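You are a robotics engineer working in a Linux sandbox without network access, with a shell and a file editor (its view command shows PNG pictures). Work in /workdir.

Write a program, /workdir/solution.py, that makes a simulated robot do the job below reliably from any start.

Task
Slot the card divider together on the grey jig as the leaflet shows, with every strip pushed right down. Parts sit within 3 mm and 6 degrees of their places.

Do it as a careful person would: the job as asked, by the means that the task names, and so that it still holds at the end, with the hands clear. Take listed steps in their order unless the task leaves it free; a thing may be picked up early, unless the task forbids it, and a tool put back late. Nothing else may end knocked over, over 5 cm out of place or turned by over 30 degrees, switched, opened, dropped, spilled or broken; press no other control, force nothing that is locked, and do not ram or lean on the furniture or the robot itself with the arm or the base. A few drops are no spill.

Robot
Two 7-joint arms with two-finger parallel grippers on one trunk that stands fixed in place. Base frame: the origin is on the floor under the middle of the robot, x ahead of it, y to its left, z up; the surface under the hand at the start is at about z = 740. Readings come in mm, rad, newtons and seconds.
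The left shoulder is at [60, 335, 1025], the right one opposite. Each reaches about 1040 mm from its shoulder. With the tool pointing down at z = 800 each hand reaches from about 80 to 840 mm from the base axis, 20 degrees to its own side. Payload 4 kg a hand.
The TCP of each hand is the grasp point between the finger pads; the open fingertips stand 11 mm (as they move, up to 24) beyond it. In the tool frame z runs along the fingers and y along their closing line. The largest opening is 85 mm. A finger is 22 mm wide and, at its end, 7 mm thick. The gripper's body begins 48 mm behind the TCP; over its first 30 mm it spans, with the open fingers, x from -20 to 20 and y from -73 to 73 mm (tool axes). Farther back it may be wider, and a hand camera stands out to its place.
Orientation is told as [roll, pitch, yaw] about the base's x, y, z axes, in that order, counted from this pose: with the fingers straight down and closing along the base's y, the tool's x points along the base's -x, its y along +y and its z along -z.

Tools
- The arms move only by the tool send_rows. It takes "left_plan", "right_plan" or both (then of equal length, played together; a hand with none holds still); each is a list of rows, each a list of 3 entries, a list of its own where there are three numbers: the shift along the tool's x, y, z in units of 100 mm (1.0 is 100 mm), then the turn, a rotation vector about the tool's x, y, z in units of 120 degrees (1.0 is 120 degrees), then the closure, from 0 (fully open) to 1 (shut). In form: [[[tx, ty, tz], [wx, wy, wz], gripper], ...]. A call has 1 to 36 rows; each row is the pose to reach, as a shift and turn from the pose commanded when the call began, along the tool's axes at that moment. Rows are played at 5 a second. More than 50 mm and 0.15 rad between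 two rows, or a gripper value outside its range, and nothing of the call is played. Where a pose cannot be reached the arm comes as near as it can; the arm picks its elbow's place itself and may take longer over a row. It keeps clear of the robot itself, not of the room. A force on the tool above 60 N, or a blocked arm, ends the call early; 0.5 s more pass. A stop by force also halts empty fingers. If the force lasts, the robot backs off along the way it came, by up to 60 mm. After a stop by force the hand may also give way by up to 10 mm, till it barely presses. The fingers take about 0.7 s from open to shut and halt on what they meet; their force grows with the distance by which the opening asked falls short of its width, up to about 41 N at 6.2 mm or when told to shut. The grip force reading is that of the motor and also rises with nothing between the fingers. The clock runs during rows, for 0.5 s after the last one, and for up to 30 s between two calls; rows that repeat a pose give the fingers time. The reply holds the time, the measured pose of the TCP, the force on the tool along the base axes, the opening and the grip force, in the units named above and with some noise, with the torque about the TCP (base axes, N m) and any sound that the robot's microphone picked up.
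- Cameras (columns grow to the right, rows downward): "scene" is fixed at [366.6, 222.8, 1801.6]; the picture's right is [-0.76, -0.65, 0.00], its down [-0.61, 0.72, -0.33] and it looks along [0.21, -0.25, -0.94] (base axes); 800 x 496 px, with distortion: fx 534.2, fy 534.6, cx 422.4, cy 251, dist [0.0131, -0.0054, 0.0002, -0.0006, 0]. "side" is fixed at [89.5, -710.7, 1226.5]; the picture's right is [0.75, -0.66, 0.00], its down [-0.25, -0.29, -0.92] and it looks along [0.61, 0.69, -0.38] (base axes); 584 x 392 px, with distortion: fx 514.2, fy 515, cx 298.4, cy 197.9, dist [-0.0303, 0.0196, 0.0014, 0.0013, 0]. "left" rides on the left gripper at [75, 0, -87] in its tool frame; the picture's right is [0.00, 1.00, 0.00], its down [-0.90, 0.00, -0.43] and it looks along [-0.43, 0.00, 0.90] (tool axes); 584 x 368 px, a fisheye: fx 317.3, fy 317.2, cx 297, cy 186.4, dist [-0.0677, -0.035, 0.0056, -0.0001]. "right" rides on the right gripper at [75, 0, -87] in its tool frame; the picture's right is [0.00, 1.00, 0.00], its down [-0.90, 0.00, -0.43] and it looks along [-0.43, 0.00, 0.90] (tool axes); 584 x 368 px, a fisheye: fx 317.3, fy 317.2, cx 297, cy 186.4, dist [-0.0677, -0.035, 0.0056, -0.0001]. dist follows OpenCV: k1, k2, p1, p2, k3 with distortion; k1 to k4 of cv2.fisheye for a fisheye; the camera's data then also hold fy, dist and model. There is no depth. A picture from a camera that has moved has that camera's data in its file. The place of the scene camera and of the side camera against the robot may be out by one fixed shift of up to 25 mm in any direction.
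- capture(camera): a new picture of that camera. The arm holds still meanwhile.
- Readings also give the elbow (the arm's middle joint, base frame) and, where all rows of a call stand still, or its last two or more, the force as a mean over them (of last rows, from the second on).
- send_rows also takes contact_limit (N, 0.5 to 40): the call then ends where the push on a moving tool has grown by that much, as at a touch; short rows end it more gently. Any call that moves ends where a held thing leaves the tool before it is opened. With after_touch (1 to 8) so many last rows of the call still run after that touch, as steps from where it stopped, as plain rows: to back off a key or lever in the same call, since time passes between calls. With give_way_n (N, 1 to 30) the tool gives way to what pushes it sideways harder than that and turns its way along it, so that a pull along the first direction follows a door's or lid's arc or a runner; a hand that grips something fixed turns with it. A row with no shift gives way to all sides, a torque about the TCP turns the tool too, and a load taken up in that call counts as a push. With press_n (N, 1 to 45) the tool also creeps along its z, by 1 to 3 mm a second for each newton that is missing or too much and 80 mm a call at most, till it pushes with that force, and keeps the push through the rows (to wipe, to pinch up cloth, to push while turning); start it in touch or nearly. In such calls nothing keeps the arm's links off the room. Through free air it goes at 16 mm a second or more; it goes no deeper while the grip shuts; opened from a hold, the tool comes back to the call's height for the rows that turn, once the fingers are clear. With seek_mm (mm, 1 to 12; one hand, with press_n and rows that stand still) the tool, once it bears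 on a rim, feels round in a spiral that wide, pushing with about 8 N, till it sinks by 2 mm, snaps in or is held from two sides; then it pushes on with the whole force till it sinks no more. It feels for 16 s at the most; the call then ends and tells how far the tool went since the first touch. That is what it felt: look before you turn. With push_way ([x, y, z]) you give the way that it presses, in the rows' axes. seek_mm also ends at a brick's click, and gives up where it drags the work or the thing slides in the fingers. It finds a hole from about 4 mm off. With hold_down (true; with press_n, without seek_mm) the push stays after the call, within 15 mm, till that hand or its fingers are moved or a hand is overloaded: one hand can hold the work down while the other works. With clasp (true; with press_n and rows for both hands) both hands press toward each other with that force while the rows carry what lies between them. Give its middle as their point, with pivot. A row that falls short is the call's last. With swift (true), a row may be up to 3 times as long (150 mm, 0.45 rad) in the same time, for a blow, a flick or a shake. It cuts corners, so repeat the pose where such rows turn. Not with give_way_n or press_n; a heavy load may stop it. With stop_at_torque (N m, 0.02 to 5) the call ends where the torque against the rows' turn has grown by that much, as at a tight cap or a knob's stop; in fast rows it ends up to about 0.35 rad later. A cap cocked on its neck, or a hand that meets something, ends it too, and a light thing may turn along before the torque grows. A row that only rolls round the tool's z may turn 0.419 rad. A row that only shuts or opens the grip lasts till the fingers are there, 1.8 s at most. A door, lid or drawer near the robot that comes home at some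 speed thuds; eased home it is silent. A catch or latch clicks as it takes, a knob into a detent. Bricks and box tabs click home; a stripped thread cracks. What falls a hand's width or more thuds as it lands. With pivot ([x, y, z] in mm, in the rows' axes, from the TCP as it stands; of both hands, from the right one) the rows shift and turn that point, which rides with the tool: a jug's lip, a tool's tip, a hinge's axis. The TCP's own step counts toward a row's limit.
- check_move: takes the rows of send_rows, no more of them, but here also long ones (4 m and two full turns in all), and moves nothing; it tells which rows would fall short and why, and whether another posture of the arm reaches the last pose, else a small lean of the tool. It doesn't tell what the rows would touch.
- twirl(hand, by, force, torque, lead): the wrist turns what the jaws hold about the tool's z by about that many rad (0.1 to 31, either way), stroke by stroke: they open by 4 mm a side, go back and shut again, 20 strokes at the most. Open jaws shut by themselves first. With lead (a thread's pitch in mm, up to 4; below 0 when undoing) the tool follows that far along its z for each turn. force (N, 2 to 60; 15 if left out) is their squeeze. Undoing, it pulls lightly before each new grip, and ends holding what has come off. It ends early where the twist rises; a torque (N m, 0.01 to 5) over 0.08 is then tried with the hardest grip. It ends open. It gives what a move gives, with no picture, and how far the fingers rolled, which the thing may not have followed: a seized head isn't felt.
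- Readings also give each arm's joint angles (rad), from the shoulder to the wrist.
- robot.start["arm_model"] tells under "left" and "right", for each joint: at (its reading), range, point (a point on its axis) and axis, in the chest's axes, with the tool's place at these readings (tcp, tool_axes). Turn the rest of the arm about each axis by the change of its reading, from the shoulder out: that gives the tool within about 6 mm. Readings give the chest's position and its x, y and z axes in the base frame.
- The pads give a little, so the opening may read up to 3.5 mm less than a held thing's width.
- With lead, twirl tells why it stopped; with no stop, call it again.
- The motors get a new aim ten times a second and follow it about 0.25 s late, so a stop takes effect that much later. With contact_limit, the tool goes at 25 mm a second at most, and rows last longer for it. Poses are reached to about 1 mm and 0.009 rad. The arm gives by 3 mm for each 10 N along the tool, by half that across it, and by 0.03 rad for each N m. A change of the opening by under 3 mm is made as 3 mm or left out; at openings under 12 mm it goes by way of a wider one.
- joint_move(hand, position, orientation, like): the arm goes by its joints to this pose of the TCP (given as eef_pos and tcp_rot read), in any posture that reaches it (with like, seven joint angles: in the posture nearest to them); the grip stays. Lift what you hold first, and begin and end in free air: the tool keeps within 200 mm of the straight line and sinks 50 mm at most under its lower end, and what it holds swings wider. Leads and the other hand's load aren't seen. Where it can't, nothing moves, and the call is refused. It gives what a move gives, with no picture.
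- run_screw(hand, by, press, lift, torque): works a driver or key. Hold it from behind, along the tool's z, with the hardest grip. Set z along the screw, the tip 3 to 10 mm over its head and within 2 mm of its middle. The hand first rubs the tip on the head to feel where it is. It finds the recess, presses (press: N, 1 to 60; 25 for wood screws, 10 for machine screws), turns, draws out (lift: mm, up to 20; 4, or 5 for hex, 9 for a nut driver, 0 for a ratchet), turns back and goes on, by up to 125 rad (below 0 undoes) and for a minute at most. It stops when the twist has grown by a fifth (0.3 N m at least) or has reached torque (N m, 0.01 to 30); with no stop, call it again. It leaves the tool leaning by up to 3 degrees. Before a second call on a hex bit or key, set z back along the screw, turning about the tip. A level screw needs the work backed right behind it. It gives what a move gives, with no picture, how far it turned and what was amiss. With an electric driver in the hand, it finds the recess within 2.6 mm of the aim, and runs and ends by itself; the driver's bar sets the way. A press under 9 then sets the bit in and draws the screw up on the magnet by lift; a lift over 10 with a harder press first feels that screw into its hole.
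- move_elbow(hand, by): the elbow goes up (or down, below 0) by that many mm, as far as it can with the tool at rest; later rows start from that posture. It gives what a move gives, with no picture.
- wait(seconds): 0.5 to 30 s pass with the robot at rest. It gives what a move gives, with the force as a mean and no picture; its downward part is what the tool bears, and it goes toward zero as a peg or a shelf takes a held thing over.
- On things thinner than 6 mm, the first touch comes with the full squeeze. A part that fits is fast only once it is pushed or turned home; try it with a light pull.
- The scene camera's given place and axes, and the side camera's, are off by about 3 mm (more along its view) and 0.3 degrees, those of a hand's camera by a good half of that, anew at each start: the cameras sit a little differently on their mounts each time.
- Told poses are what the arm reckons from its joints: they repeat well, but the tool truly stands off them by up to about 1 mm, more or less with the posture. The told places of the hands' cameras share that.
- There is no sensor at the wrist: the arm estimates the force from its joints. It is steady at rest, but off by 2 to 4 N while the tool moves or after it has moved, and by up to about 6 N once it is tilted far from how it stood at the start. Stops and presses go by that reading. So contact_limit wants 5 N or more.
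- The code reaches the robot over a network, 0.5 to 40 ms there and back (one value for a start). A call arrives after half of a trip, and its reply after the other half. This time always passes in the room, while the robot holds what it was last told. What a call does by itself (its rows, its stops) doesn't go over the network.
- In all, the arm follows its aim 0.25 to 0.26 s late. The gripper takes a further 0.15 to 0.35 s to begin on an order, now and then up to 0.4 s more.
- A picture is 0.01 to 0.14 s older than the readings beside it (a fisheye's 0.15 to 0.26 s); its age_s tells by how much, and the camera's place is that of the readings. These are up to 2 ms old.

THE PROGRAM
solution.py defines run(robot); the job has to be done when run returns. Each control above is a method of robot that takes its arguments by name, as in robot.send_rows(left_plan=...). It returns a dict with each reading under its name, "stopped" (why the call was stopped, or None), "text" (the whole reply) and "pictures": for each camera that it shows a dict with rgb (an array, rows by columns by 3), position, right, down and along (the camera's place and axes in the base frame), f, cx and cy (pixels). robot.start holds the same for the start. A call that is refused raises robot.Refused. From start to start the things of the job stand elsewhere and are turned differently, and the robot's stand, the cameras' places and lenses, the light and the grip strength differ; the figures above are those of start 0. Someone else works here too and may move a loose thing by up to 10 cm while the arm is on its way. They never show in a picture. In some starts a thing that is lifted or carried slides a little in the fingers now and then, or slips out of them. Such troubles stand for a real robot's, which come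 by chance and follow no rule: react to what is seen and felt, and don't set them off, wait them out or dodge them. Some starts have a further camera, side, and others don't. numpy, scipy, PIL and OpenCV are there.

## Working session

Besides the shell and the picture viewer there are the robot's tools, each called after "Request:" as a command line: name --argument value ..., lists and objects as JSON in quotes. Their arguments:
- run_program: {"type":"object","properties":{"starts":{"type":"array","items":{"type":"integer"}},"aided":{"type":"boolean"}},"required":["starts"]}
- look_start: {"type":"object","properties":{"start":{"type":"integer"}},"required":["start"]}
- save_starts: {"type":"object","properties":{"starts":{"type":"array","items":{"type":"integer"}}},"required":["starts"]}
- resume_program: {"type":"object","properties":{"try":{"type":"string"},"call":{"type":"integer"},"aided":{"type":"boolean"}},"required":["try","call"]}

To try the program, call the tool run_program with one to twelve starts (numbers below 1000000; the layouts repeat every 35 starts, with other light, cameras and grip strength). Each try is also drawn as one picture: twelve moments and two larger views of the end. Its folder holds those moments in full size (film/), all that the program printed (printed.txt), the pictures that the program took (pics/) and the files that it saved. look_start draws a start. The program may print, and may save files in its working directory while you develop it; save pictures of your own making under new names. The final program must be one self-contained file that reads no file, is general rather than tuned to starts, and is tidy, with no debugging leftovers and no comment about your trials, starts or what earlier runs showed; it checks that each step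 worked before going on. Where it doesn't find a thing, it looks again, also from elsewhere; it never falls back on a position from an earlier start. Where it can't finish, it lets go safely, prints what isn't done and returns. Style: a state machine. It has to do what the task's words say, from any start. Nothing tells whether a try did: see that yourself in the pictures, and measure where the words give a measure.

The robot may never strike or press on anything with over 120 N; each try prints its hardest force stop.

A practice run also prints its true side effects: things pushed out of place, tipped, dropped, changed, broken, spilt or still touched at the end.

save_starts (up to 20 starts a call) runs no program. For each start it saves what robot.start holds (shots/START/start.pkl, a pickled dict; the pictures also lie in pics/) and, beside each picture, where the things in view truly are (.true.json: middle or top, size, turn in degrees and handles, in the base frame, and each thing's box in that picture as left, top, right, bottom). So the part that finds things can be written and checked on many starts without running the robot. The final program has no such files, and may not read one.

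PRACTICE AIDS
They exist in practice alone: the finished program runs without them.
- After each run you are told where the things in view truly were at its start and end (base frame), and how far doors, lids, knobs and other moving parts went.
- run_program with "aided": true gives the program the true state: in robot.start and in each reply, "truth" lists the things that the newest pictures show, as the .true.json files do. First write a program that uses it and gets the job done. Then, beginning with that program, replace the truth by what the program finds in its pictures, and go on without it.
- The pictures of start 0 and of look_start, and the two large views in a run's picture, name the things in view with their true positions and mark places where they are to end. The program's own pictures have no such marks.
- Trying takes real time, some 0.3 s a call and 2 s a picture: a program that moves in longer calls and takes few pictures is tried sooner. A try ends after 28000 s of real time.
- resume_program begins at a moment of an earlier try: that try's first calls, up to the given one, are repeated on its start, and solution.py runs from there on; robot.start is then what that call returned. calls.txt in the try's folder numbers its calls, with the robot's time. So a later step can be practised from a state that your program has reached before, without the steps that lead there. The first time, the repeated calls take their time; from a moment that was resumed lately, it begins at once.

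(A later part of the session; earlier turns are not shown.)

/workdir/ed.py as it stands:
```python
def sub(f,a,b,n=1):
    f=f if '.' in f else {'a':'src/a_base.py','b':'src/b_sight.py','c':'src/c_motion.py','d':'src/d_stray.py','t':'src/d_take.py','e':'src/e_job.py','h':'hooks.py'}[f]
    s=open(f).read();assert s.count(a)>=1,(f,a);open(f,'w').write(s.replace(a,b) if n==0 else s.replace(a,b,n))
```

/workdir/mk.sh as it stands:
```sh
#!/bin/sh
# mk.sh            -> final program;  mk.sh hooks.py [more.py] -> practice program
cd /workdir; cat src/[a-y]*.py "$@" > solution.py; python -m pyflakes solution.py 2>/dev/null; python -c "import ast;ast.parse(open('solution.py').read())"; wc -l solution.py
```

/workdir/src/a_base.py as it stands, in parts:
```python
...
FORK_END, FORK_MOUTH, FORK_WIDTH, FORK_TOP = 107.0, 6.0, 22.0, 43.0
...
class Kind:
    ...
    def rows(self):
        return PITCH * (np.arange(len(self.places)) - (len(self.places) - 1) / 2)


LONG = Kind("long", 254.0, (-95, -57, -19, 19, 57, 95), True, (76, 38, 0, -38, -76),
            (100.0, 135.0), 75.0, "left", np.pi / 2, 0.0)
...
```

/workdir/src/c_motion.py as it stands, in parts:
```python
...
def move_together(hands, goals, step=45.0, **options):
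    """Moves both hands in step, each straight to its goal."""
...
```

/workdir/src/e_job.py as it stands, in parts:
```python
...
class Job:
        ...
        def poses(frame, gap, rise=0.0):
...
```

```bash
cd /workdir && sed -n 241,470p src/e_job.py; cat hooks.py; cat cfg.py; cat x7.py; cat ed.py
```

```text
            start, end = (pose.at_height(0) for pose in leg)
            points = np.array([pose.to_base(outline) for pose in (start, *way(start, end, 10.0))])
            height = heights_under(points, blocks, 12.0).max() + CARRY_CLEARANCE - points[..., 2].min()
            goals += [hand.within_reach(pose.at_height(height)) for pose in leg]
        hand.move(*goals, rest=1)
        self.strip = hand.tool @ self.in_hand
        return hand.holding

    def check_hold(self):
        """Looks at how the strip sits in the fingers; tells whether that is clear."""
        clear = self.hold.update(self.hand.look(), self.hand.tool)
        self.in_hand = self.hold.strip if clear else self.hold.first
        self.strip = self.hand.tool @ self.in_hand
        return clear

    def carry(self):
        """Brings the strip to above its place, round the robot's side of the things."""
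        goal = self.place @ self.in_hand.inverse()
        inner, outer = sorted((self.hand.aim, goal), key=lambda pose: pose.origin[0])
        if not self.carry_through(Frame(np.array([inner.origin[0], *outer.origin[1:]]), outer.axes), goal):
            return State.SEARCH
        return State.INSERT if self.check_hold() else State.SET_DOWN

    def lower(self, seat, rim):
        """Lowers the held strip through slots whose rim is that high, till it bears; seat is the tool's pose then."""
        hand, above = self.hand, seat.shifted((rim + 4) * Z)
        hand.move(above, step=15.0, rest=1)
        hand.settle(above)
        down = hand.aim.shifted(-(rim + 12) * Z)
        if hand.holding and hand.wiggle(15.0):
            hand.feel(down)

    def insert(self):
        """Lowers the strip into its place. If it does not go down, it is tried again, and then with a new grip."""
        self.lower(self.place @ self.in_hand.inverse(), WALL_TOP - JIG_FLOOR if self.kind is LONG else HEIGHT)
        if not self.hand.holding:
            self.strip = self.place
            return State.SEARCH
        if self.check_hold() and self.strip.origin[2] < self.place.origin[2] + SEATED:
            return State.PRESS
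        return State.CARRY if self.visits[State.INSERT] % 2 else State.SET_DOWN

    def press(self):
        """Lets go and pushes the strip right down with the fingertips, which also tells its height."""
        hand, self.strip = self.hand, self.place
        top = grip_on(self.kind, self.place).shifted((tip_depth(0) + 1) * Z)
        if hand.holding:
            hand.grip(14.0)
            hand.move(hand.aim.shifted(max(top.origin[2] + 12 - hand.aim.origin[2], 36) * Z), step=20.0)
            hand.grip(0)
            hand.move(top.at_height(hand.aim.origin[2]))
        else:
            hand.travel(top.shifted(12 * Z), 0)
        touched = not hand.feel(top.shifted(-8 * Z))
        if not touched or abs(hand.tool.origin[2] - top.origin[2]) > SEATED + 1:
            return State.SEARCH
        self.jig.strips.append(self.to_do.pop(0))
        self.strip = None
        self.visits.clear()
        return State.NEXT_STRIP

    # Getting a strip back that has slipped.

    @property
    def yard(self):
        """The free part of the table in front of the stand."""
        stand = self.stands[self.kind]
        ahead, aside, _ = stand.frame.origin
        return Frame.level(ahead - stand.front - 150, aside + 30 * OUTWARD[stand.side], TABLE_Z, 0)

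    @property
    def free_rows(self):
        stand = self.stands[self.kind]
        return [stand.frame @ place_in_stand(row) for row in self.kind.rows[:len(self.kind.rows) - len(stand.strips)]]

    def set_down(self):
        """Stands the held strip in the front row of its stand, to take it anew."""
        hand, row = self.hand, self.free_rows[0]
        seat = min((row.child(np.zeros(3), turn(Z, yaw)) @ self.in_hand.inverse() for yaw in (0, np.pi)),
                   key=lambda pose: abs(tilt_and_heading(pose.axes)[1] - tilt_and_heading(hand.aim.axes)[1]))
        if not self.carry_through(seat):
            return State.SEARCH
        self.lower(seat, HOLDER_TOP - STAND_FLOOR + 3)
        if hand.holding and hand.tool.origin[2] > seat.origin[2] + 15 and self.visits[State.SET_DOWN] % 3:
            return State.SET_DOWN
        hand.grip(14.0)
        hand.move(hand.aim.shifted(45 * Z), step=10.0)
        self.strip = row
        return State.NEXT_STRIP

    def search(self):
        """Finds the strip, from where it was last known, and chooses how to get hold of it."""
        kind, hand, stand = self.kind, self.hand, self.stands[self.kind]
        hand.grip(max(hand.opening, 22.0))
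        self.observe(stand, hand)
        self.observe(self.jig, hand)
        rows = self.free_rows
        for around in (self.strip, self.yard, stand.frame, self.jig.frame):
            strip, score = find_strip(kind, hand.look_around(around.origin), self.blocks(), around.origin, [*rows, self.place])
            if score > 0.45:
                break
        else:
            raise Trouble(f"a {kind.name} strip has fallen and is not to be seen")
        self.strip = strip
        if same_place(strip, self.place, 4.0):
            return State.PRESS
        for row in rows:
            if same_place(strip, row, 18.0):
                self.strip = row
                return State.NEXT_STRIP
        if strip.to_base(strip_outline(kind))[:, 2].max() < TABLE_Z + 9:
            return State.SLIDE_OUT
        return State.TAKE

    def take(self):
        """Takes the strip by its faces, as it lies. If there is no room for that, it is dragged toward the open table."""
        kind, hand = self.kind, self.hand
        blocks = self.blocks()
        pinch = plan_pinch(kind, self.strip, partial(clearance, blocks=blocks, corner=self.corners.get(kind)), self.random)
        if not pinch:
            self.drag(self.yard.origin)
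            return State.SEARCH
        before = pinch.tool.child(-APPROACH * Z)
        if hand.travel(before, pinch.opening):
            hand.feel(pinch.tool)
        if not hand.tool.near(pinch.tool, 8.0):
            hand.move(before)
            return State.SEARCH
        hand.grip(0)
        hand.move(hand.aim.shifted(50 * Z), step=8.0, rest=2)
        self.in_hand = pinch.strip
        return State.SET_DOWN if hand.holding else State.SEARCH

    def drag(self, goal):
        """Presses lightly on the strip and draws it toward the goal."""
        hand = self.hand
        tool, shift = plan_drag(self.kind, self.strip, goal, self.blocks(), self.random)
        if hand.travel(tool.shifted(25 * Z), 0) and not hand.feel(tool.shifted(-10 * Z)):
            pressed = hand.tool.shifted(-2.5 * Z)
            hand.move(pressed, pressed.shifted(shift), step=6.0)
            self.strip = self.strip.shifted((hand.tool.origin - pressed.origin) * [1, 1, 0])
        hand.move(hand.aim.shifted(30 * Z), step=15.0)

    def slide_out(self):
        """Works a strip that lies flat along the table's side, top edge outward, till its end stands out over the corner."""
        kind, hand = self.kind, self.hand
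        if kind not in self.corners:
            guess = Frame.level(*(self.stands[kind].home.origin[:2] + [-390, 240 * OUTWARD[kind.side]]), TABLE_Z,
                                OUTWARD[kind.side] * 0.75 * np.pi)
            self.corners[kind] = find_corner(hand.look_down(guess.origin, np.pi, 420.0), guess)
        corner = self.corners[kind]
        if not corner:
            raise Trouble("the table's corner is not to be seen")
        view = hand.look_down(self.strip.origin, np.pi)
        guesses = [laid_flat(self.strip.child(np.zeros(3), turn(Y, flip))) for flip in (0, np.pi)]
        strip, agreement = max((locate(view, partial(strip_blocks, kind), self.blocks(), guess, 48.0) for guess in guesses),
                               key=lambda fit: fit[1])
        if agreement < 0.4:
            return State.SEARCH
        self.strip = laid_flat(strip)
        facing = corner.axes @ unit(np.array([1, -OUTWARD[kind.side], 0]))
        goal = corner.to_base([-36, -30 * OUTWARD[kind.side], 0])
        angle = np.arctan2(np.cross(strip.axes[:, 2], facing)[2], strip.axes[:, 2] @ facing)
        if abs(angle) > 0.2:
            if heights_under(strip.origin, self.blocks(), kind.length / 2 + 5) == TABLE_Z and corner.to_local(strip.origin)[0] < -80:
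                self.turn_flat(np.clip(angle, -1.2, 1.2))
            else:
                self.drag(self.yard.origin)
        elif np.linalg.norm((goal - strip.origin)[:2]) > 12:
            self.drag(goal)
        else:
            return State.TAKE
        return State.SLIDE_OUT

    def turn_flat(self, angle):
        """Turns a strip on the table between the fingertips, which stay wider apart than it is."""
        hand, opening = self.hand, FULL_OPENING
        play = np.sign(angle) * 0.44
        first = np.pi + wrap(self.strip.yaw + np.pi / 2 + (angle + play) / 2, np.pi) - (angle + play) / 2
        around = Frame(self.strip.at_height(TABLE_Z + tip_depth(opening)).origin, tool_axes(first))
        if hand.travel(around.shifted(15 * Z), opening) and not hand.feel(around.shifted(-8 * Z)):
            down = around.at_height(hand.tool.origin[2] - 0.5)
            hand.move(*(Frame(down.origin, tool_axes(first + share)) for share in (0, angle + play, angle)))
            self.strip = Frame(self.strip.origin, turn(Z, angle) @ self.strip.axes)
        hand.grip(FULL_OPENING)

    # Tidying up.

    def put_back(self):
        """Moves the stands and the jig back, till the pictures show each of them at its home."""
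        for fixture in self.fixtures:
            self.observe(fixture, self.use(fixture.side))
            if fixture is self.jig and not fixture.frame.near(fixture.home, 10.0, 0.1):
                self.slide_jig(fixture.home)
                return State.PUT_BACK
            if fixture.home.origin[0] - fixture.frame.origin[0] > 10:
                self.push_home(fixture)
                return State.PUT_BACK
        for hand in self.hands.values():
            hand.park()
        return State.DONE

    def push_home(self, stand):
        """Pushes a stand by its front edge, with the open fingertips."""
        hand = self.hands[stand.side]
        contact = Frame(np.array([-stand.front - FINGER_HALF, 0, 2.5 + tip_depth(FULL_OPENING)]), tool_axes(np.pi))
        before = stand.frame @ contact.shifted(-12 * X)
        if hand.travel(before.shifted(35 * Z), FULL_OPENING) and hand.feel(before):
            hand.feel(stand.home @ contact, 15.0)
            stand.frame = stand.home.shifted(hand.tool.origin - stand.home.to_base(contact.origin)).at_height(TABLE_Z)
            hand.move(hand.aim.shifted(-15 * X))

    def give_up(self):
        """Lays down what is still held, takes the hands away, and tidies up as far as that goes."""
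        print(f"Not done: {len(self.to_do)} strips are not in their places.")
        if self.to_do and self.hand.holding and self.hold:
            self.set_down()
        for hand in self.hands.values():
            hand.grip(max(hand.opening, 22.0))
            hand.park()
        return State.PUT_BACK if self.workplace else State.DONE


def run(robot):
    Job(robot).run()


# ---- practice hooks (never part of the final program)
import pickle,time as _t,traceback
np.set_printoptions(precision=2,suppress=True,linewidth=220)
_log=open('log.txt','w');_shots=[];_G={'state':'','truth':None,'t':0}
def P(*a): print(*a,file=_log,flush=True)
def fr(f): return None if f is None else '(%.1f %.1f %.1f | %.2f)'%(*f.origin,np.degrees(f.yaw))
def _wrap(owner,name,after):
    g=owner if isinstance(owner,dict) else None
    f=g[name] if g else getattr(owner,name)
    def w(*a,**k):
        r=f(*a,**k);after(r,*a,**k);return r
    if g: g[name]=w
    else: setattr(owner,name,w)
def _read(r,h,reply):
    h.reply=reply;_G['t']=reply.get('time_s',0)
    if reply.get('truth') is not None: _G['truth']=reply['truth']
_wrap(Hand,'read',_read)
def _arr(r,h,reply,goal):
    if not r and not(_G['state'] in('press','insert','set_down','slide_out') and 'changed by' in (reply['stopped'] or '')): P('    stop',h.side[0],(reply['stopped'] or [l for l in reply['text'].split('\n') if 'reach' in l][0]).split('):')[-1][:45],'at',h.tool.origin,'goal',goal.origin,'F',np.array(reply[h.side+'_contact_force']),'w',h.width)
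_wrap(Hand,'arrive',_arr)
def _look(v,h):
    j=_G['job'];pic=dict(h.reply['pictures'][h.side])
    _shots.append(dict(tag=_G['state'],pic=pic,truth=h.reply.get('truth'),at=h.tool.origin,axes=h.tool.axes,side=h.side,width=h.width,shift=h.camera_shift,n=11-len(j.to_do),
      fix=[(None if f.frame is None else (f.frame.origin,f.frame.axes),[(k.name,p.origin,p.axes) for k,p in f.strips]) for f in j.fixtures],drop=_G.get('drop')))
    v.index=len(_shots)-1
def _lk(h):
    h.reply=r=h.robot.capture(camera=h.side);_G['truth']=r.get('truth');v=View(r['pictures'][h.side],h);_look(v,h);return v
Hand.look=_lk
def _tr(name,near):
    ts=[t for t in _G['truth'] or [] if name in t['name']]
    if not ts: return ''
    t=min(ts,key=lambda t:np.linalg.norm(np.array(t['centre'])-near));return 'true %s yaw %.1f tilt %s z %s'%(t['centre'],t['yaw']+90,t['tilt'],t['foot_top_z'])
_wrap(globals(),'locate',lambda r,v,*a,**k:P('    locate #%d'%v.index,fr(r[0]),'%.2f'%r[1],_tr('jig' if k.get('red_tops') else 'stand' if 'red_tops' in k else 'divider strip',r[0].origin)))
_wrap(globals(),'find_strip',lambda r,k,v,*a:P('    strip #%d-%d %.2f'%(v[1].index,v[0].index,r[1]),desc(r[0]),_trs(r[0].origin,len(v))))
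_wrap(globals(),'slide_to_fit',lambda r,v,k,s,o:P('    sl %.2f'%r[1],end='') if 0 else _log.write(' %.2f'%r[1]) if _G['state']=='search' else P('    slide %.1f %.2f'%(s.to_local(r[0].origin)[1],r[1]),fr(r[0]),_tr('divider strip',r[0].origin)))
_wrap(Hold,'update',lambda r,h,v,t:P('    hold #%d m %.2f sink %.1f tilt %.1f'%(v.index,h.match,h.sink,np.degrees(h.tilt)),fr(t@h.strip),_tr('divider strip',(t@h.strip).origin)))
def desc(S):
    a=S.axes;return '%s yaw %.1f pitch %.1f up %.1f'%(S.origin.round(1),np.degrees(S.yaw),np.degrees(np.arcsin(a[2,1])),np.degrees(np.arccos(np.clip(a[2,2],-1,1))))
def _trs(near,n):
    ts=[t for x in _shots[-n:] for t in x['truth'] or [] if 'divider strip' in t['name']]
    if not ts: return ''
    t=min(ts,key=lambda t:np.linalg.norm(np.array(t['centre'])-near));return '| true %s yaw %.0f tilt %s z %s'%(t['centre'],t['yaw']+90,t['tilt'],t['foot_top_z'])
_wrap(globals(),'plan_pinch',lambda r,k,s,*a:P('    pinch',r and (s.to_local(r.tool.origin).round(0),'op %.0f'%r.opening,'tilt',np.degrees(tilt_and_heading(r.tool.axes)[0]).round(0),'head %.0f'%np.degrees(tilt_and_heading(r.tool.axes)[1]))))
_wrap(globals(),'plan_drag',lambda r,k,s,*a:P('    drag',s.to_local(r[0].origin-24*Z).round(0),r[1].round(0)))
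_wrap(globals(),'find_corner',lambda r,v,g:P('    corner #%d'%v.index,fr(r),'guess',fr(g)))
_wrap(Hand,'unwind',lambda r,h,g:_log.write(' [unw %s%s]'%(h.side[0],'!'*int(h.awkward))))
_wrap(Job,'lower',lambda r,j,s,rim:P('    lowered dz %.1f'%(j.hand.tool.origin[2]-s.origin[2])))
def _state(name):
    f=getattr(Job,name)
    def w(j):
        _G['state']=name;_G['job']=j;P('%s n=%d t=%.0f cpu=%.0f'%(name.upper(),11-len(j.to_do),_G['t'],_t.process_time()));_snap(j,name);return f(j)
    setattr(Job,name,w)
CFG=dict(drops=None,resume=None,salt=0)
_snaps=[]
def _snap(j,name):
    d={k:v for k,v in j.__dict__.items() if k not in('robot','hands')}
    _snaps.append(dict(state=name,t=_G['t'],job=_pk(d),hands={s:_pk({k:v for k,v in h.__dict__.items() if k not in('robot','reply')}) for s,h in j.hands.items()}))
def _pk(o):
    if isinstance(o,Kind): return ('K',o.name)
    if isinstance(o,Frame): return ('F',o.origin.copy(),o.axes.copy())
    if isinstance(o,Fixture): return ('X',_pk({k:v for k,v in o.__dict__.items() if k!='body'}))
    if isinstance(o,Hold): return ('H',_pk(o.__dict__))
    if isinstance(o,Counter): return ('C',)
    if isinstance(o,dict): return ('D',[(_pk(k),_pk(v)) for k,v in o.items()])
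    if isinstance(o,(list,tuple)): return ('L' if isinstance(o,list) else 'T',[_pk(v) for v in o])
    return ('V',o if not isinstance(o,View) else None)
def _up(o):
    k=o[0]
    if k=='K': return LONG if o[1]=='long' else SHORT
    if k=='F': return Frame(o[1],o[2])
    if k=='X': return _up(o[1])
    if k=='H': h=Hold.__new__(Hold);h.__dict__.update(_up(o[1]));return h
    if k=='C': return Counter()
    if k=='D': return {_up(a):_up(b) for a,b in o[1]}
    if k in 'LT': return (list if k=='L' else tuple)(_up(v) for v in o[1])
    return o[1]
_mv=Hand.move
class Stop(Exception): pass
def _move(h,*goals,**k):
    j=_G.get('job');n=11-len(j.to_do) if j else -1;plan=_G['plan']
    if _G['state']=='insert' and CFG.get('skip') and not plan.get(n):
        nx=[m for m in sorted(plan) if m>n and plan[m]]
        if not nx: raise Stop
        _G['state']='x';j.set_down();j.stands[j.kind].strips.insert(0,(j.kind,place_in_stand(j.kind.rows[0])));j.strip=None;del j.to_do[:nx[0]-n];raise Skip
    if _G['state']=='carry' and h.holding and plan.get(n) and plan[n][0]=='flat':
        plan[n].pop(0);g=_G['rng'];y=j.yard.origin+[g.uniform(0,50),g.uniform(-150,50)*OUTWARD[h.side],0]
        goal=Frame(y+70*Z,tool_axes(np.pi+g.uniform(-1.5,1.5))@turn(X,g.choice([-.5,.5])));_mv(h,h.aim.at_height(930),goal.at_height(930),goal);h.opening=30;_mv(h,goal,rest=4);h.opening=0;h.width=30;P('  FORCED FLAT');return False
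    if _G['state']=='carry' and h.holding and plan.get(n) and len(goals)>1:
        share=plan[n].pop(0);poses=[p for a,b in zip((h.aim,*goals),goals) for p in way(a,b,k.get('step',45.0))]
        m=int(share*(len(poses)+1));poses=(poses+poses[-1:]*4)[:m+3];rows=h.plan(poses);key=h.side+'_plan'
        for r in rows[key][m:]: r[2]=1-13/85
        h.arrive(h.robot.send_rows(**rows),poses[-1]);h.width=13;_G['drop']=(n,share);P('  FORCED DROP',n,'%.2f'%share,h.tool.origin);return False
    return _mv(h,*goals,**k)
Hand.move=_move
_jr=Job.run
class Skip(Exception): pass
def _jrun(j):
    if not CFG['resume']:
        st=State.SURVEY
        while 1:
            try: return _jr(j,st)
            except Skip: st=State.NEXT_STRIP;j.visits.clear()
            except Stop: return
    sn=[s for s in pickle.load(open('/workdir/runs/%s/snaps.pkl'%CFG['resume'],'rb')) if abs(s['t']-j.robot.start['time_s'])<0.25][-1]
    d=_up(sn['job'])
    for f,v in zip(j.fixtures,d.pop('fixtures')): f.__dict__.update(v)
    d.pop('jig');d.pop('stands');j.__dict__.update(d)
    for s,h in j.hands.items(): h.__dict__.update(_up(sn['hands'][s]))
    _jr(j,State[sn['state'].upper()])
Job.run=_jrun
_run=run
def run(robot):
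    rng=np.random.default_rng(int(abs(sum(robot.start['left_joint angles'])+sum(robot.start['right_eef_pos']))*1000)+CFG['salt']);_G['rng']=rng;_G['plan']=CFG['drops'](rng) if CFG['drops'] else {};P('plan',_G['plan'])
    for s in State:
        if s is not State.DONE: _state(s.name.lower())
    try: _run(robot)
    except Exception: P(traceback.format_exc());print('CRASH')
    finally:
        j=_G['job'];P('END todo',len(j.to_do),'t',_G['t'],'shift',[h.camera_shift for h in j.hands.values()],[(fr(f.frame),fr(f.home)) for f in j.fixtures])
        pickle.dump(_shots,open('shots.pkl','wb'));pickle.dump(_snaps,open('snaps.pkl','wb'))
CFG['drops']=lambda g:{0:['flat'],5:['flat']};CFG['skip']=1

def run(robot):
    np.set_printoptions(precision=1,suppress=True,linewidth=200)
    j=Job(robot);j.jig.frame=Frame.level(728,-134,740,0)
    def jig():
        t=[t for c in ('scene','right') for t in robot.capture(camera=c)['truth'] if t['name']=='divider jig'][0]
        print('est',j.jig.frame.origin,'true',t['centre'],t['yaw']+90);j.jig.frame=Frame.level(*t['centre'][:2],740,np.radians(t['yaw']+90))
    sr=robot.send_rows
    def send(**k):
        r=sr(**k)
        if r['stopped'] or 'out of reach' in r['text']: print('  stop',(r['stopped'] or 'reach')[:40],r['left_contact_force'],r['right_contact_force'])
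        elif k.get('contact_limit')==40: print('  F',r['left_contact_force'],r['right_contact_force'])
        return r
    robot.send_rows=send
    j.slide_jig(Frame.level(478,-134,740,0));jig()
    j.slide_jig(Frame.level(478,-100,740,0));jig()
    j.jig.strips=[1];j.slide_jig(Frame.level(448,-100,740,0));jig()
    j.slide_jig(Frame.level(728,-134,740,0));jig()
    j.slide_jig(Frame.level(728,-134,740,0));jig()
def sub(f,a,b,n=1):
    f=f if '.' in f else {'a':'src/a_base.py','b':'src/b_sight.py','c':'src/c_motion.py','d':'src/d_stray.py','t':'src/d_take.py','e':'src/e_job.py','h':'hooks.py'}[f]
    s=open(f).read();assert s.count(a)>=1,(f,a);open(f,'w').write(s.replace(a,b) if n==0 else s.replace(a,b,n))
```

```bash
cd /workdir
python - <<'E'
from ed import sub
sub('e',"x, y, yaw = LONG.rows[0] + gap - play, FORK_END + 2, np.pi / 2","x, y, yaw = LONG.rows[0] + gap - 8, FORK_END + 2, np.pi / 2")
sub('e',"move_together(hands, poses(goal, -5), step=8.0, contact_limit=40.0)","move_together(hands, poses(goal, -8), step=8.0, contact_limit=40.0)")
E
./mk.sh x7.py; ls runs | tail -5
```

```text
1343 solution.py
029_start360
030_start360
031_start360
032_start360
033_start360
```

Request:
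resume_program --try "026_start360" --call 22 --aided true

```text
start 360: the program ran to its end; ended at 190 s after 57 calls; force stops 0; side effects: none; picture: runs/034_start360/film.png
truly, at the start (base frame, mm): divider jig middle [728.0, -134.0, 763.0], turned -90.0 degrees; long divider strip middle [646.0, 195.0, 781.0], turned -94.0 degrees; long divider strip middle [684.0, 193.0, 781.0], turned -94.0 degrees; long divider strip middle [721.0, 190.0, 781.0], turned -94.0 degrees; long divider strip middle [759.0, 187.0, 781.0], turned -94.0 degrees; long divider strip middle [797.0, 184.0, 781.0], turned -94.0 degrees; short divider strip middle [633.0, -425.0, 781.0], turned -90.0 degrees; short divider strip middle [671.0, -425.0, 781.0], turned -90.0 degrees; short divider strip middle [709.0, -425.0, 781.0], turned -90.0 degrees; short divider strip middle [747.0, -425.0, 781.0], turned -90.0 degrees; short divider strip middle [785.0, -425.0, 781.0], turned -90.0 degrees; short divider strip middle [823.0, -425.0, 781.0], turned -90.0 degrees; short strip stand middle [728.0, -425.0, 755.0], turned -90.0 degrees
truly, at the end (base frame, mm): divider jig middle [728.0, -131.0, 763.0], turned -90.0 degrees; long divider strip middle [646.0, 195.0, 781.0], turned -94.0 degrees; long divider strip middle [684.0, 193.0, 781.0], turned -94.0 degrees; long divider strip middle [721.0, 190.0, 781.0], turned -94.0 degrees; long divider strip middle [759.0, 187.0, 781.0], turned -94.0 degrees; long divider strip middle [797.0, 184.0, 781.0], turned -94.0 degrees; short divider strip middle [633.0, -425.0, 781.0], turned -90.0 degrees; short divider strip middle [671.0, -425.0, 781.0], turned -90.0 degrees; short divider strip middle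 [709.0, -425.0, 781.0], turned -90.0 degrees; short divider strip middle [747.0, -425.0, 781.0], turned -90.0 degrees; short divider strip middle [785.0, -425.0, 781.0], turned -90.0 degrees; short divider strip middle [823.0, -425.0, 781.0], turned -90.0 degrees; short strip stand middle [728.0, -425.0, 755.0], turned -90.0 degrees; long strip stand middle [721.0, 190.0, 755.0], turned -94.0 degrees; divider leaflet middle [967.0, -107.0, 873.0], turned -92.0 degrees
  F [6.9, -0.5, 1.1] [8.1, -0.6, 2.1]
est [ 476.6 -134.   740. ] true [475.0, -133.0, 763.0] 0.0
  F [-0.5, 7.7, 0.0] [-0.5, -20.6, 0.0]
est [ 475.1 -103.2  740. ] true [474.0, -103.0, 763.0] -1.0
  F [8.4, 1.0, 1.5] [5.6, -1.1, 2.1]
est [446.  -99.7 740. ] true [447.0, -102.0, 763.0] 0.0
  F [-0.7, 18.6, 1.4] [-1.8, -8.2, 0.7]
est [ 447.4 -129.   740. ] true [448.0, -129.0, 763.0] 0.0
  stop stopped in row 36 (left hand): the force [-1.1, -1.0, -0.4] [-1.0, -0.8, 0.8]
est [ 726.  -134.7  740. ] true [728.0, -131.0, 763.0] 0.0
```

```bash
cd /workdir && tail -12 runs/034_start360/calls.txt | cut -c1-400; ls runs/034_start360
```

```text
68 159.1 s send_rows
69 162.4 s send_rows
70 163.5 s send_rows
71 166.8 s send_rows
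72 170.2 s send_rows
73 172.5 s send_rows
74 176.0 s send_rows
75 188.5 s send_rows
76 189.2 s send_rows
77 190.3 s send_rows
78 190.4 s capture
79 190.4 s capture
calls.txt
film
film.png
pics
printed.txt
solution.py
```

View /workdir/runs/034_start360/film.png

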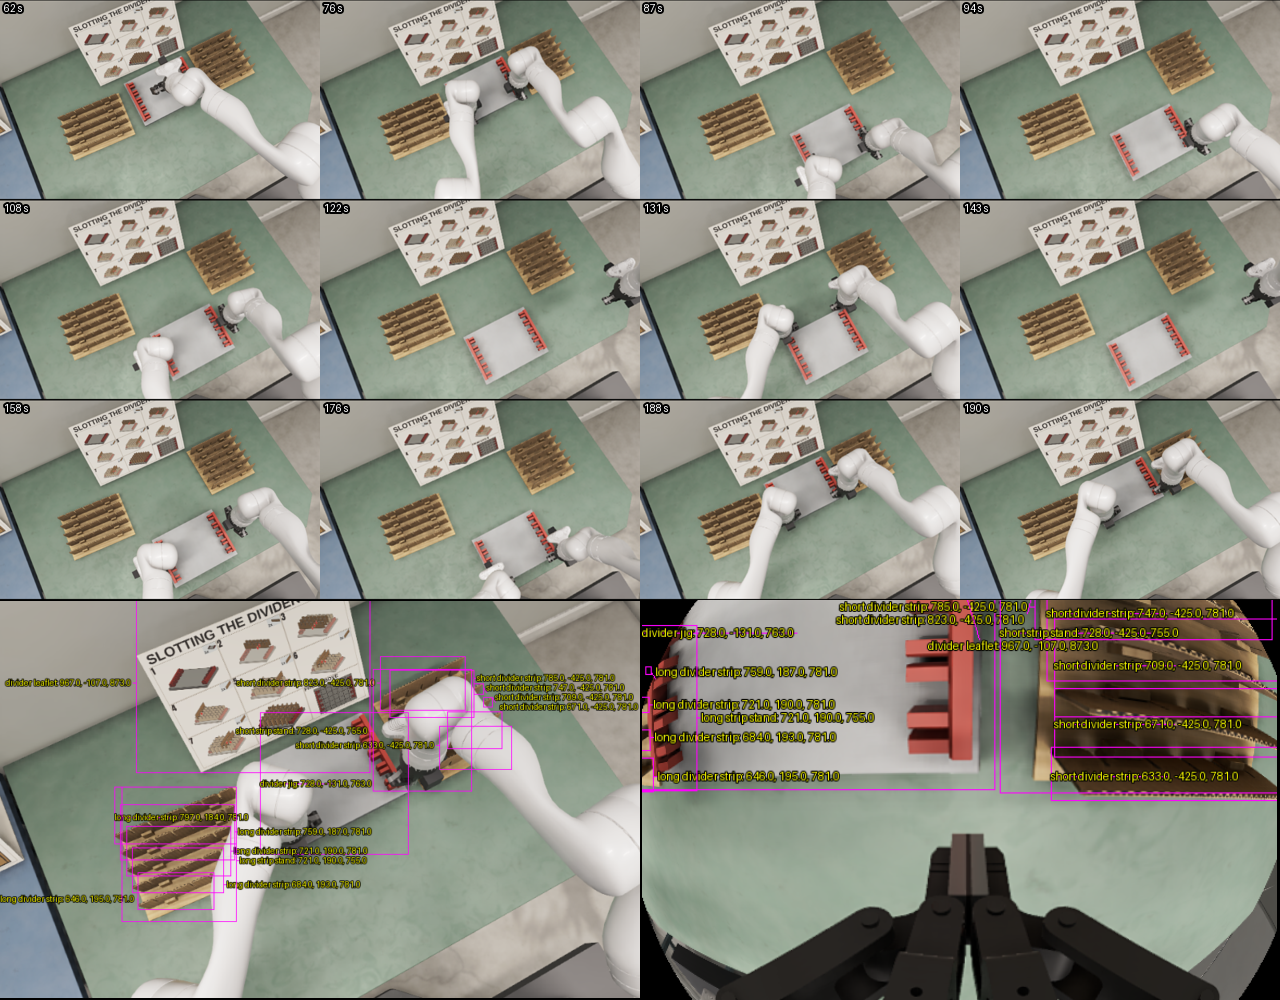

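```bash
cd /workdir && ./mk.sh
```

```text
1324 solution.py
```

Request:
run_program --starts '[1001,1002,1003,1004]'

```text
start 1001: the program ran to its end; ended at 685 s after 327 calls; force stops 0; side effects: none; picture: runs/035_start1001/film.png
truly, at the start (base frame, mm): divider jig middle [678.0, -34.0, 763.0], turned -90.0 degrees; long divider strip middle [594.0, 305.0, 781.0], turned -95.0 degrees; long divider strip middle [632.0, 301.0, 781.0], turned -95.0 degrees; long divider strip middle [670.0, 298.0, 781.0], turned -95.0 degrees; long divider strip middle [707.0, 294.0, 781.0], turned -95.0 degrees; long divider strip middle [745.0, 291.0, 781.0], turned -95.0 degrees; short divider strip middle [583.0, -325.0, 781.0], turned -90.0 degrees; short divider strip middle [621.0, -325.0, 781.0], turned -90.0 degrees; short divider strip middle [659.0, -325.0, 781.0], turned -90.0 degrees; short divider strip middle [697.0, -325.0, 781.0], turned -90.0 degrees; short divider strip middle [735.0, -325.0, 781.0], turned -90.0 degrees; short divider strip middle [773.0, -325.0, 781.0], turned -90.0 degrees; long strip stand middle [670.0, 298.0, 755.0], turned -95.0 degrees; short strip stand middle [678.0, -325.0, 755.0], turned -90.0 degrees
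truly, at the end (base frame, mm): divider jig middle [679.0, -34.0, 763.0], turned -89.0 degrees; long divider strip middle [755.0, -32.0, 795.0], turned -89.0 degrees; long divider strip middle [717.0, -33.0, 795.0], turned -89.0 degrees; long divider strip middle [679.0, -34.0, 795.0], turned -89.0 degrees; long divider strip middle [641.0, -36.0, 795.0], turned -89.0 degrees; long divider strip middle [603.0, -37.0, 795.0], turned -89.0 degrees; short divider strip middle [676.0, 61.0, 795.0], turned -178.0 degrees; short divider strip middle [680.0, -130.0, 795.0], turned -178.0 degrees; short divider strip middle [677.0, 22.0, 795.0], turned -178.0 degrees; short divider strip middle [678.0, -15.0, 795.0], turned -179.0 degrees; short divider strip middle [679.0, -54.0, 795.0], turned -178.0 degrees; short divider strip middle [680.0, -91.0, 795.0], turned -179.0 degrees; short strip stand middle [678.0, -325.0, 755.0], turned -90.0 degrees; long strip stand middle [665.0, 298.0, 755.0], turned -95.0 degrees

start 1002: the program ran to its end; ended at 675 s after 326 calls; force stops 0; side effects: none; picture: runs/035_start1002/film.png
truly, at the start (base frame, mm): divider jig middle [678.0, -34.0, 763.0], turned -90.0 degrees; long divider strip middle [592.0, 294.0, 781.0], turned -93.0 degrees; long divider strip middle [630.0, 291.0, 781.0], turned -93.0 degrees; long divider strip middle [667.0, 289.0, 781.0], turned -93.0 degrees; long divider strip middle [705.0, 287.0, 781.0], turned -93.0 degrees; long divider strip middle [743.0, 285.0, 781.0], turned -93.0 degrees; short divider strip middle [583.0, -325.0, 781.0], turned -90.0 degrees; short divider strip middle [621.0, -325.0, 781.0], turned -90.0 degrees; short divider strip middle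 [659.0, -325.0, 781.0], turned -90.0 degrees; short divider strip middle [697.0, -325.0, 781.0], turned -90.0 degrees; short divider strip middle [735.0, -325.0, 781.0], turned -90.0 degrees; short divider strip middle [773.0, -325.0, 781.0], turned -90.0 degrees; short strip stand middle [678.0, -325.0, 755.0], turned -90.0 degrees; long strip stand middle [667.0, 289.0, 755.0], turned -93.0 degrees
truly, at the end (base frame, mm): divider jig middle [680.0, -35.0, 763.0], turned -89.0 degrees; long divider strip middle [757.0, -33.0, 795.0], turned -89.0 degrees; long divider strip middle [719.0, -34.0, 795.0], turned -89.0 degrees; long divider strip middle [681.0, -35.0, 795.0], turned -89.0 degrees; long divider strip middle [643.0, -36.0, 795.0], turned -89.0 degrees; long divider strip middle [605.0, -36.0, 795.0], turned -89.0 degrees; short divider strip middle [679.0, 61.0, 795.0], turned -179.0 degrees; short divider strip middle [681.0, -130.0, 795.0], turned -179.0 degrees; short divider strip middle [679.0, 22.0, 795.0], turned -179.0 degrees; short divider strip middle [680.0, -16.0, 795.0], turned -179.0 degrees; short divider strip middle [680.0, -54.0, 795.0], turned -179.0 degrees; short divider strip middle [681.0, -92.0, 795.0], turned -179.0 degrees; short strip stand middle [677.0, -325.0, 755.0], turned -90.0 degrees; long strip stand middle [663.0, 290.0, 755.0], turned -93.0 degrees

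start 1003: the program ran to its end; ended at 651 s after 322 calls; force stops 0; side effects: none; picture: runs/035_start1003/film.png
truly, at the start (base frame, mm): divider jig middle [628.0, -84.0, 763.0], turned -90.0 degrees; long divider strip middle [544.0, 259.0, 781.0], turned -93.0 degrees; long divider strip middle [582.0, 257.0, 781.0], turned -93.0 degrees; long divider strip middle [620.0, 255.0, 781.0], turned -93.0 degrees; long divider strip middle [658.0, 253.0, 781.0], turned -93.0 degrees; long divider strip middle [696.0, 251.0, 781.0], turned -93.0 degrees; short divider strip middle [533.0, -375.0, 781.0], turned -90.0 degrees; short divider strip middle [571.0, -375.0, 781.0], turned -90.0 degrees; short divider strip middle [609.0, -375.0, 781.0], turned -90.0 degrees; short divider strip middle [647.0, -375.0, 781.0], turned -90.0 degrees; short divider strip middle [685.0, -375.0, 781.0], turned -90.0 degrees; short divider strip middle [723.0, -375.0, 781.0], turned -90.0 degrees; short strip stand middle [628.0, -375.0, 755.0], turned -90.0 degrees; long strip stand middle [620.0, 255.0, 755.0], turned -93.0 degrees; divider leaflet middle [874.0, -82.0, 873.0], turned -93.0 degrees
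truly, at the end (base frame, mm): divider jig middle [630.0, -83.0, 763.0], turned -90.0 degrees; long divider strip middle [706.0, -82.0, 795.0], turned -90.0 degrees; long divider strip middle [668.0, -83.0, 795.0], turned -90.0 degrees; long divider strip middle [630.0, -83.0, 795.0], turned -90.0 degrees; long divider strip middle [592.0, -84.0, 795.0], turned -90.0 degrees; long divider strip middle [554.0, -84.0, 795.0], turned -90.0 degrees; short divider strip middle [629.0, 12.0, 795.0], turned -179.0 degrees; short divider strip middle [630.0, -179.0, 795.0], turned -179.0 degrees; short divider strip middle [629.0, -26.0, 795.0], turned -179.0 degrees; short divider strip middle [629.0, -64.0, 795.0], turned -179.0 degrees; short divider strip middle [630.0, -102.0, 795.0], turned -179.0 degrees; short divider strip middle [630.0, -140.0, 795.0], turned -180.0 degrees; short strip stand middle [624.0, -375.0, 755.0], turned -90.0 degrees; long strip stand middle [618.0, 256.0, 755.0], turned -93.0 degrees

start 1004: the program ran to its end; ended at 681 s after 335 calls; force stops 0; side effects: none; picture: runs/035_start1004/film.png
truly, at the start (base frame, mm): divider jig middle [678.0, -134.0, 763.0], turned -90.0 degrees; long divider strip middle [608.0, 201.0, 781.0], turned -94.0 degrees; long divider strip middle [646.0, 198.0, 781.0], turned -94.0 degrees; long divider strip middle [684.0, 195.0, 781.0], turned -94.0 degrees; long divider strip middle [722.0, 192.0, 781.0], turned -94.0 degrees; long divider strip middle [760.0, 190.0, 781.0], turned -94.0 degrees; short divider strip middle [583.0, -425.0, 781.0], turned -90.0 degrees; short divider strip middle [621.0, -425.0, 781.0], turned -90.0 degrees; short divider strip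 middle [659.0, -425.0, 781.0], turned -90.0 degrees; short divider strip middle [697.0, -425.0, 781.0], turned -90.0 degrees; short divider strip middle [735.0, -425.0, 781.0], turned -90.0 degrees; short divider strip middle [773.0, -425.0, 781.0], turned -90.0 degrees; long strip stand middle [684.0, 195.0, 755.0], turned -94.0 degrees; short strip stand middle [678.0, -425.0, 755.0], turned -90.0 degrees
truly, at the end (base frame, mm): divider jig middle [680.0, -135.0, 763.0], turned -90.0 degrees; long divider strip middle [756.0, -135.0, 795.0], turned -90.0 degrees; long divider strip middle [718.0, -135.0, 795.0], turned -90.0 degrees; long divider strip middle [680.0, -135.0, 795.0], turned -90.0 degrees; long divider strip middle [642.0, -135.0, 795.0], turned -90.0 degrees; long divider strip middle [604.0, -135.0, 795.0], turned -90.0 degrees; short divider strip middle [680.0, -40.0, 795.0], turned 180.0 degrees; short divider strip middle [679.0, -231.0, 795.0], turned 180.0 degrees; short divider strip middle [680.0, -78.0, 795.0], turned -180.0 degrees; short divider strip middle [680.0, -117.0, 795.0], turned 180.0 degrees; short divider strip middle [680.0, -154.0, 795.0], turned 180.0 degrees; short divider strip middle [679.0, -193.0, 795.0], turned 180.0 degrees; short strip stand middle [677.0, -424.0, 755.0], turned -90.0 degrees
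```

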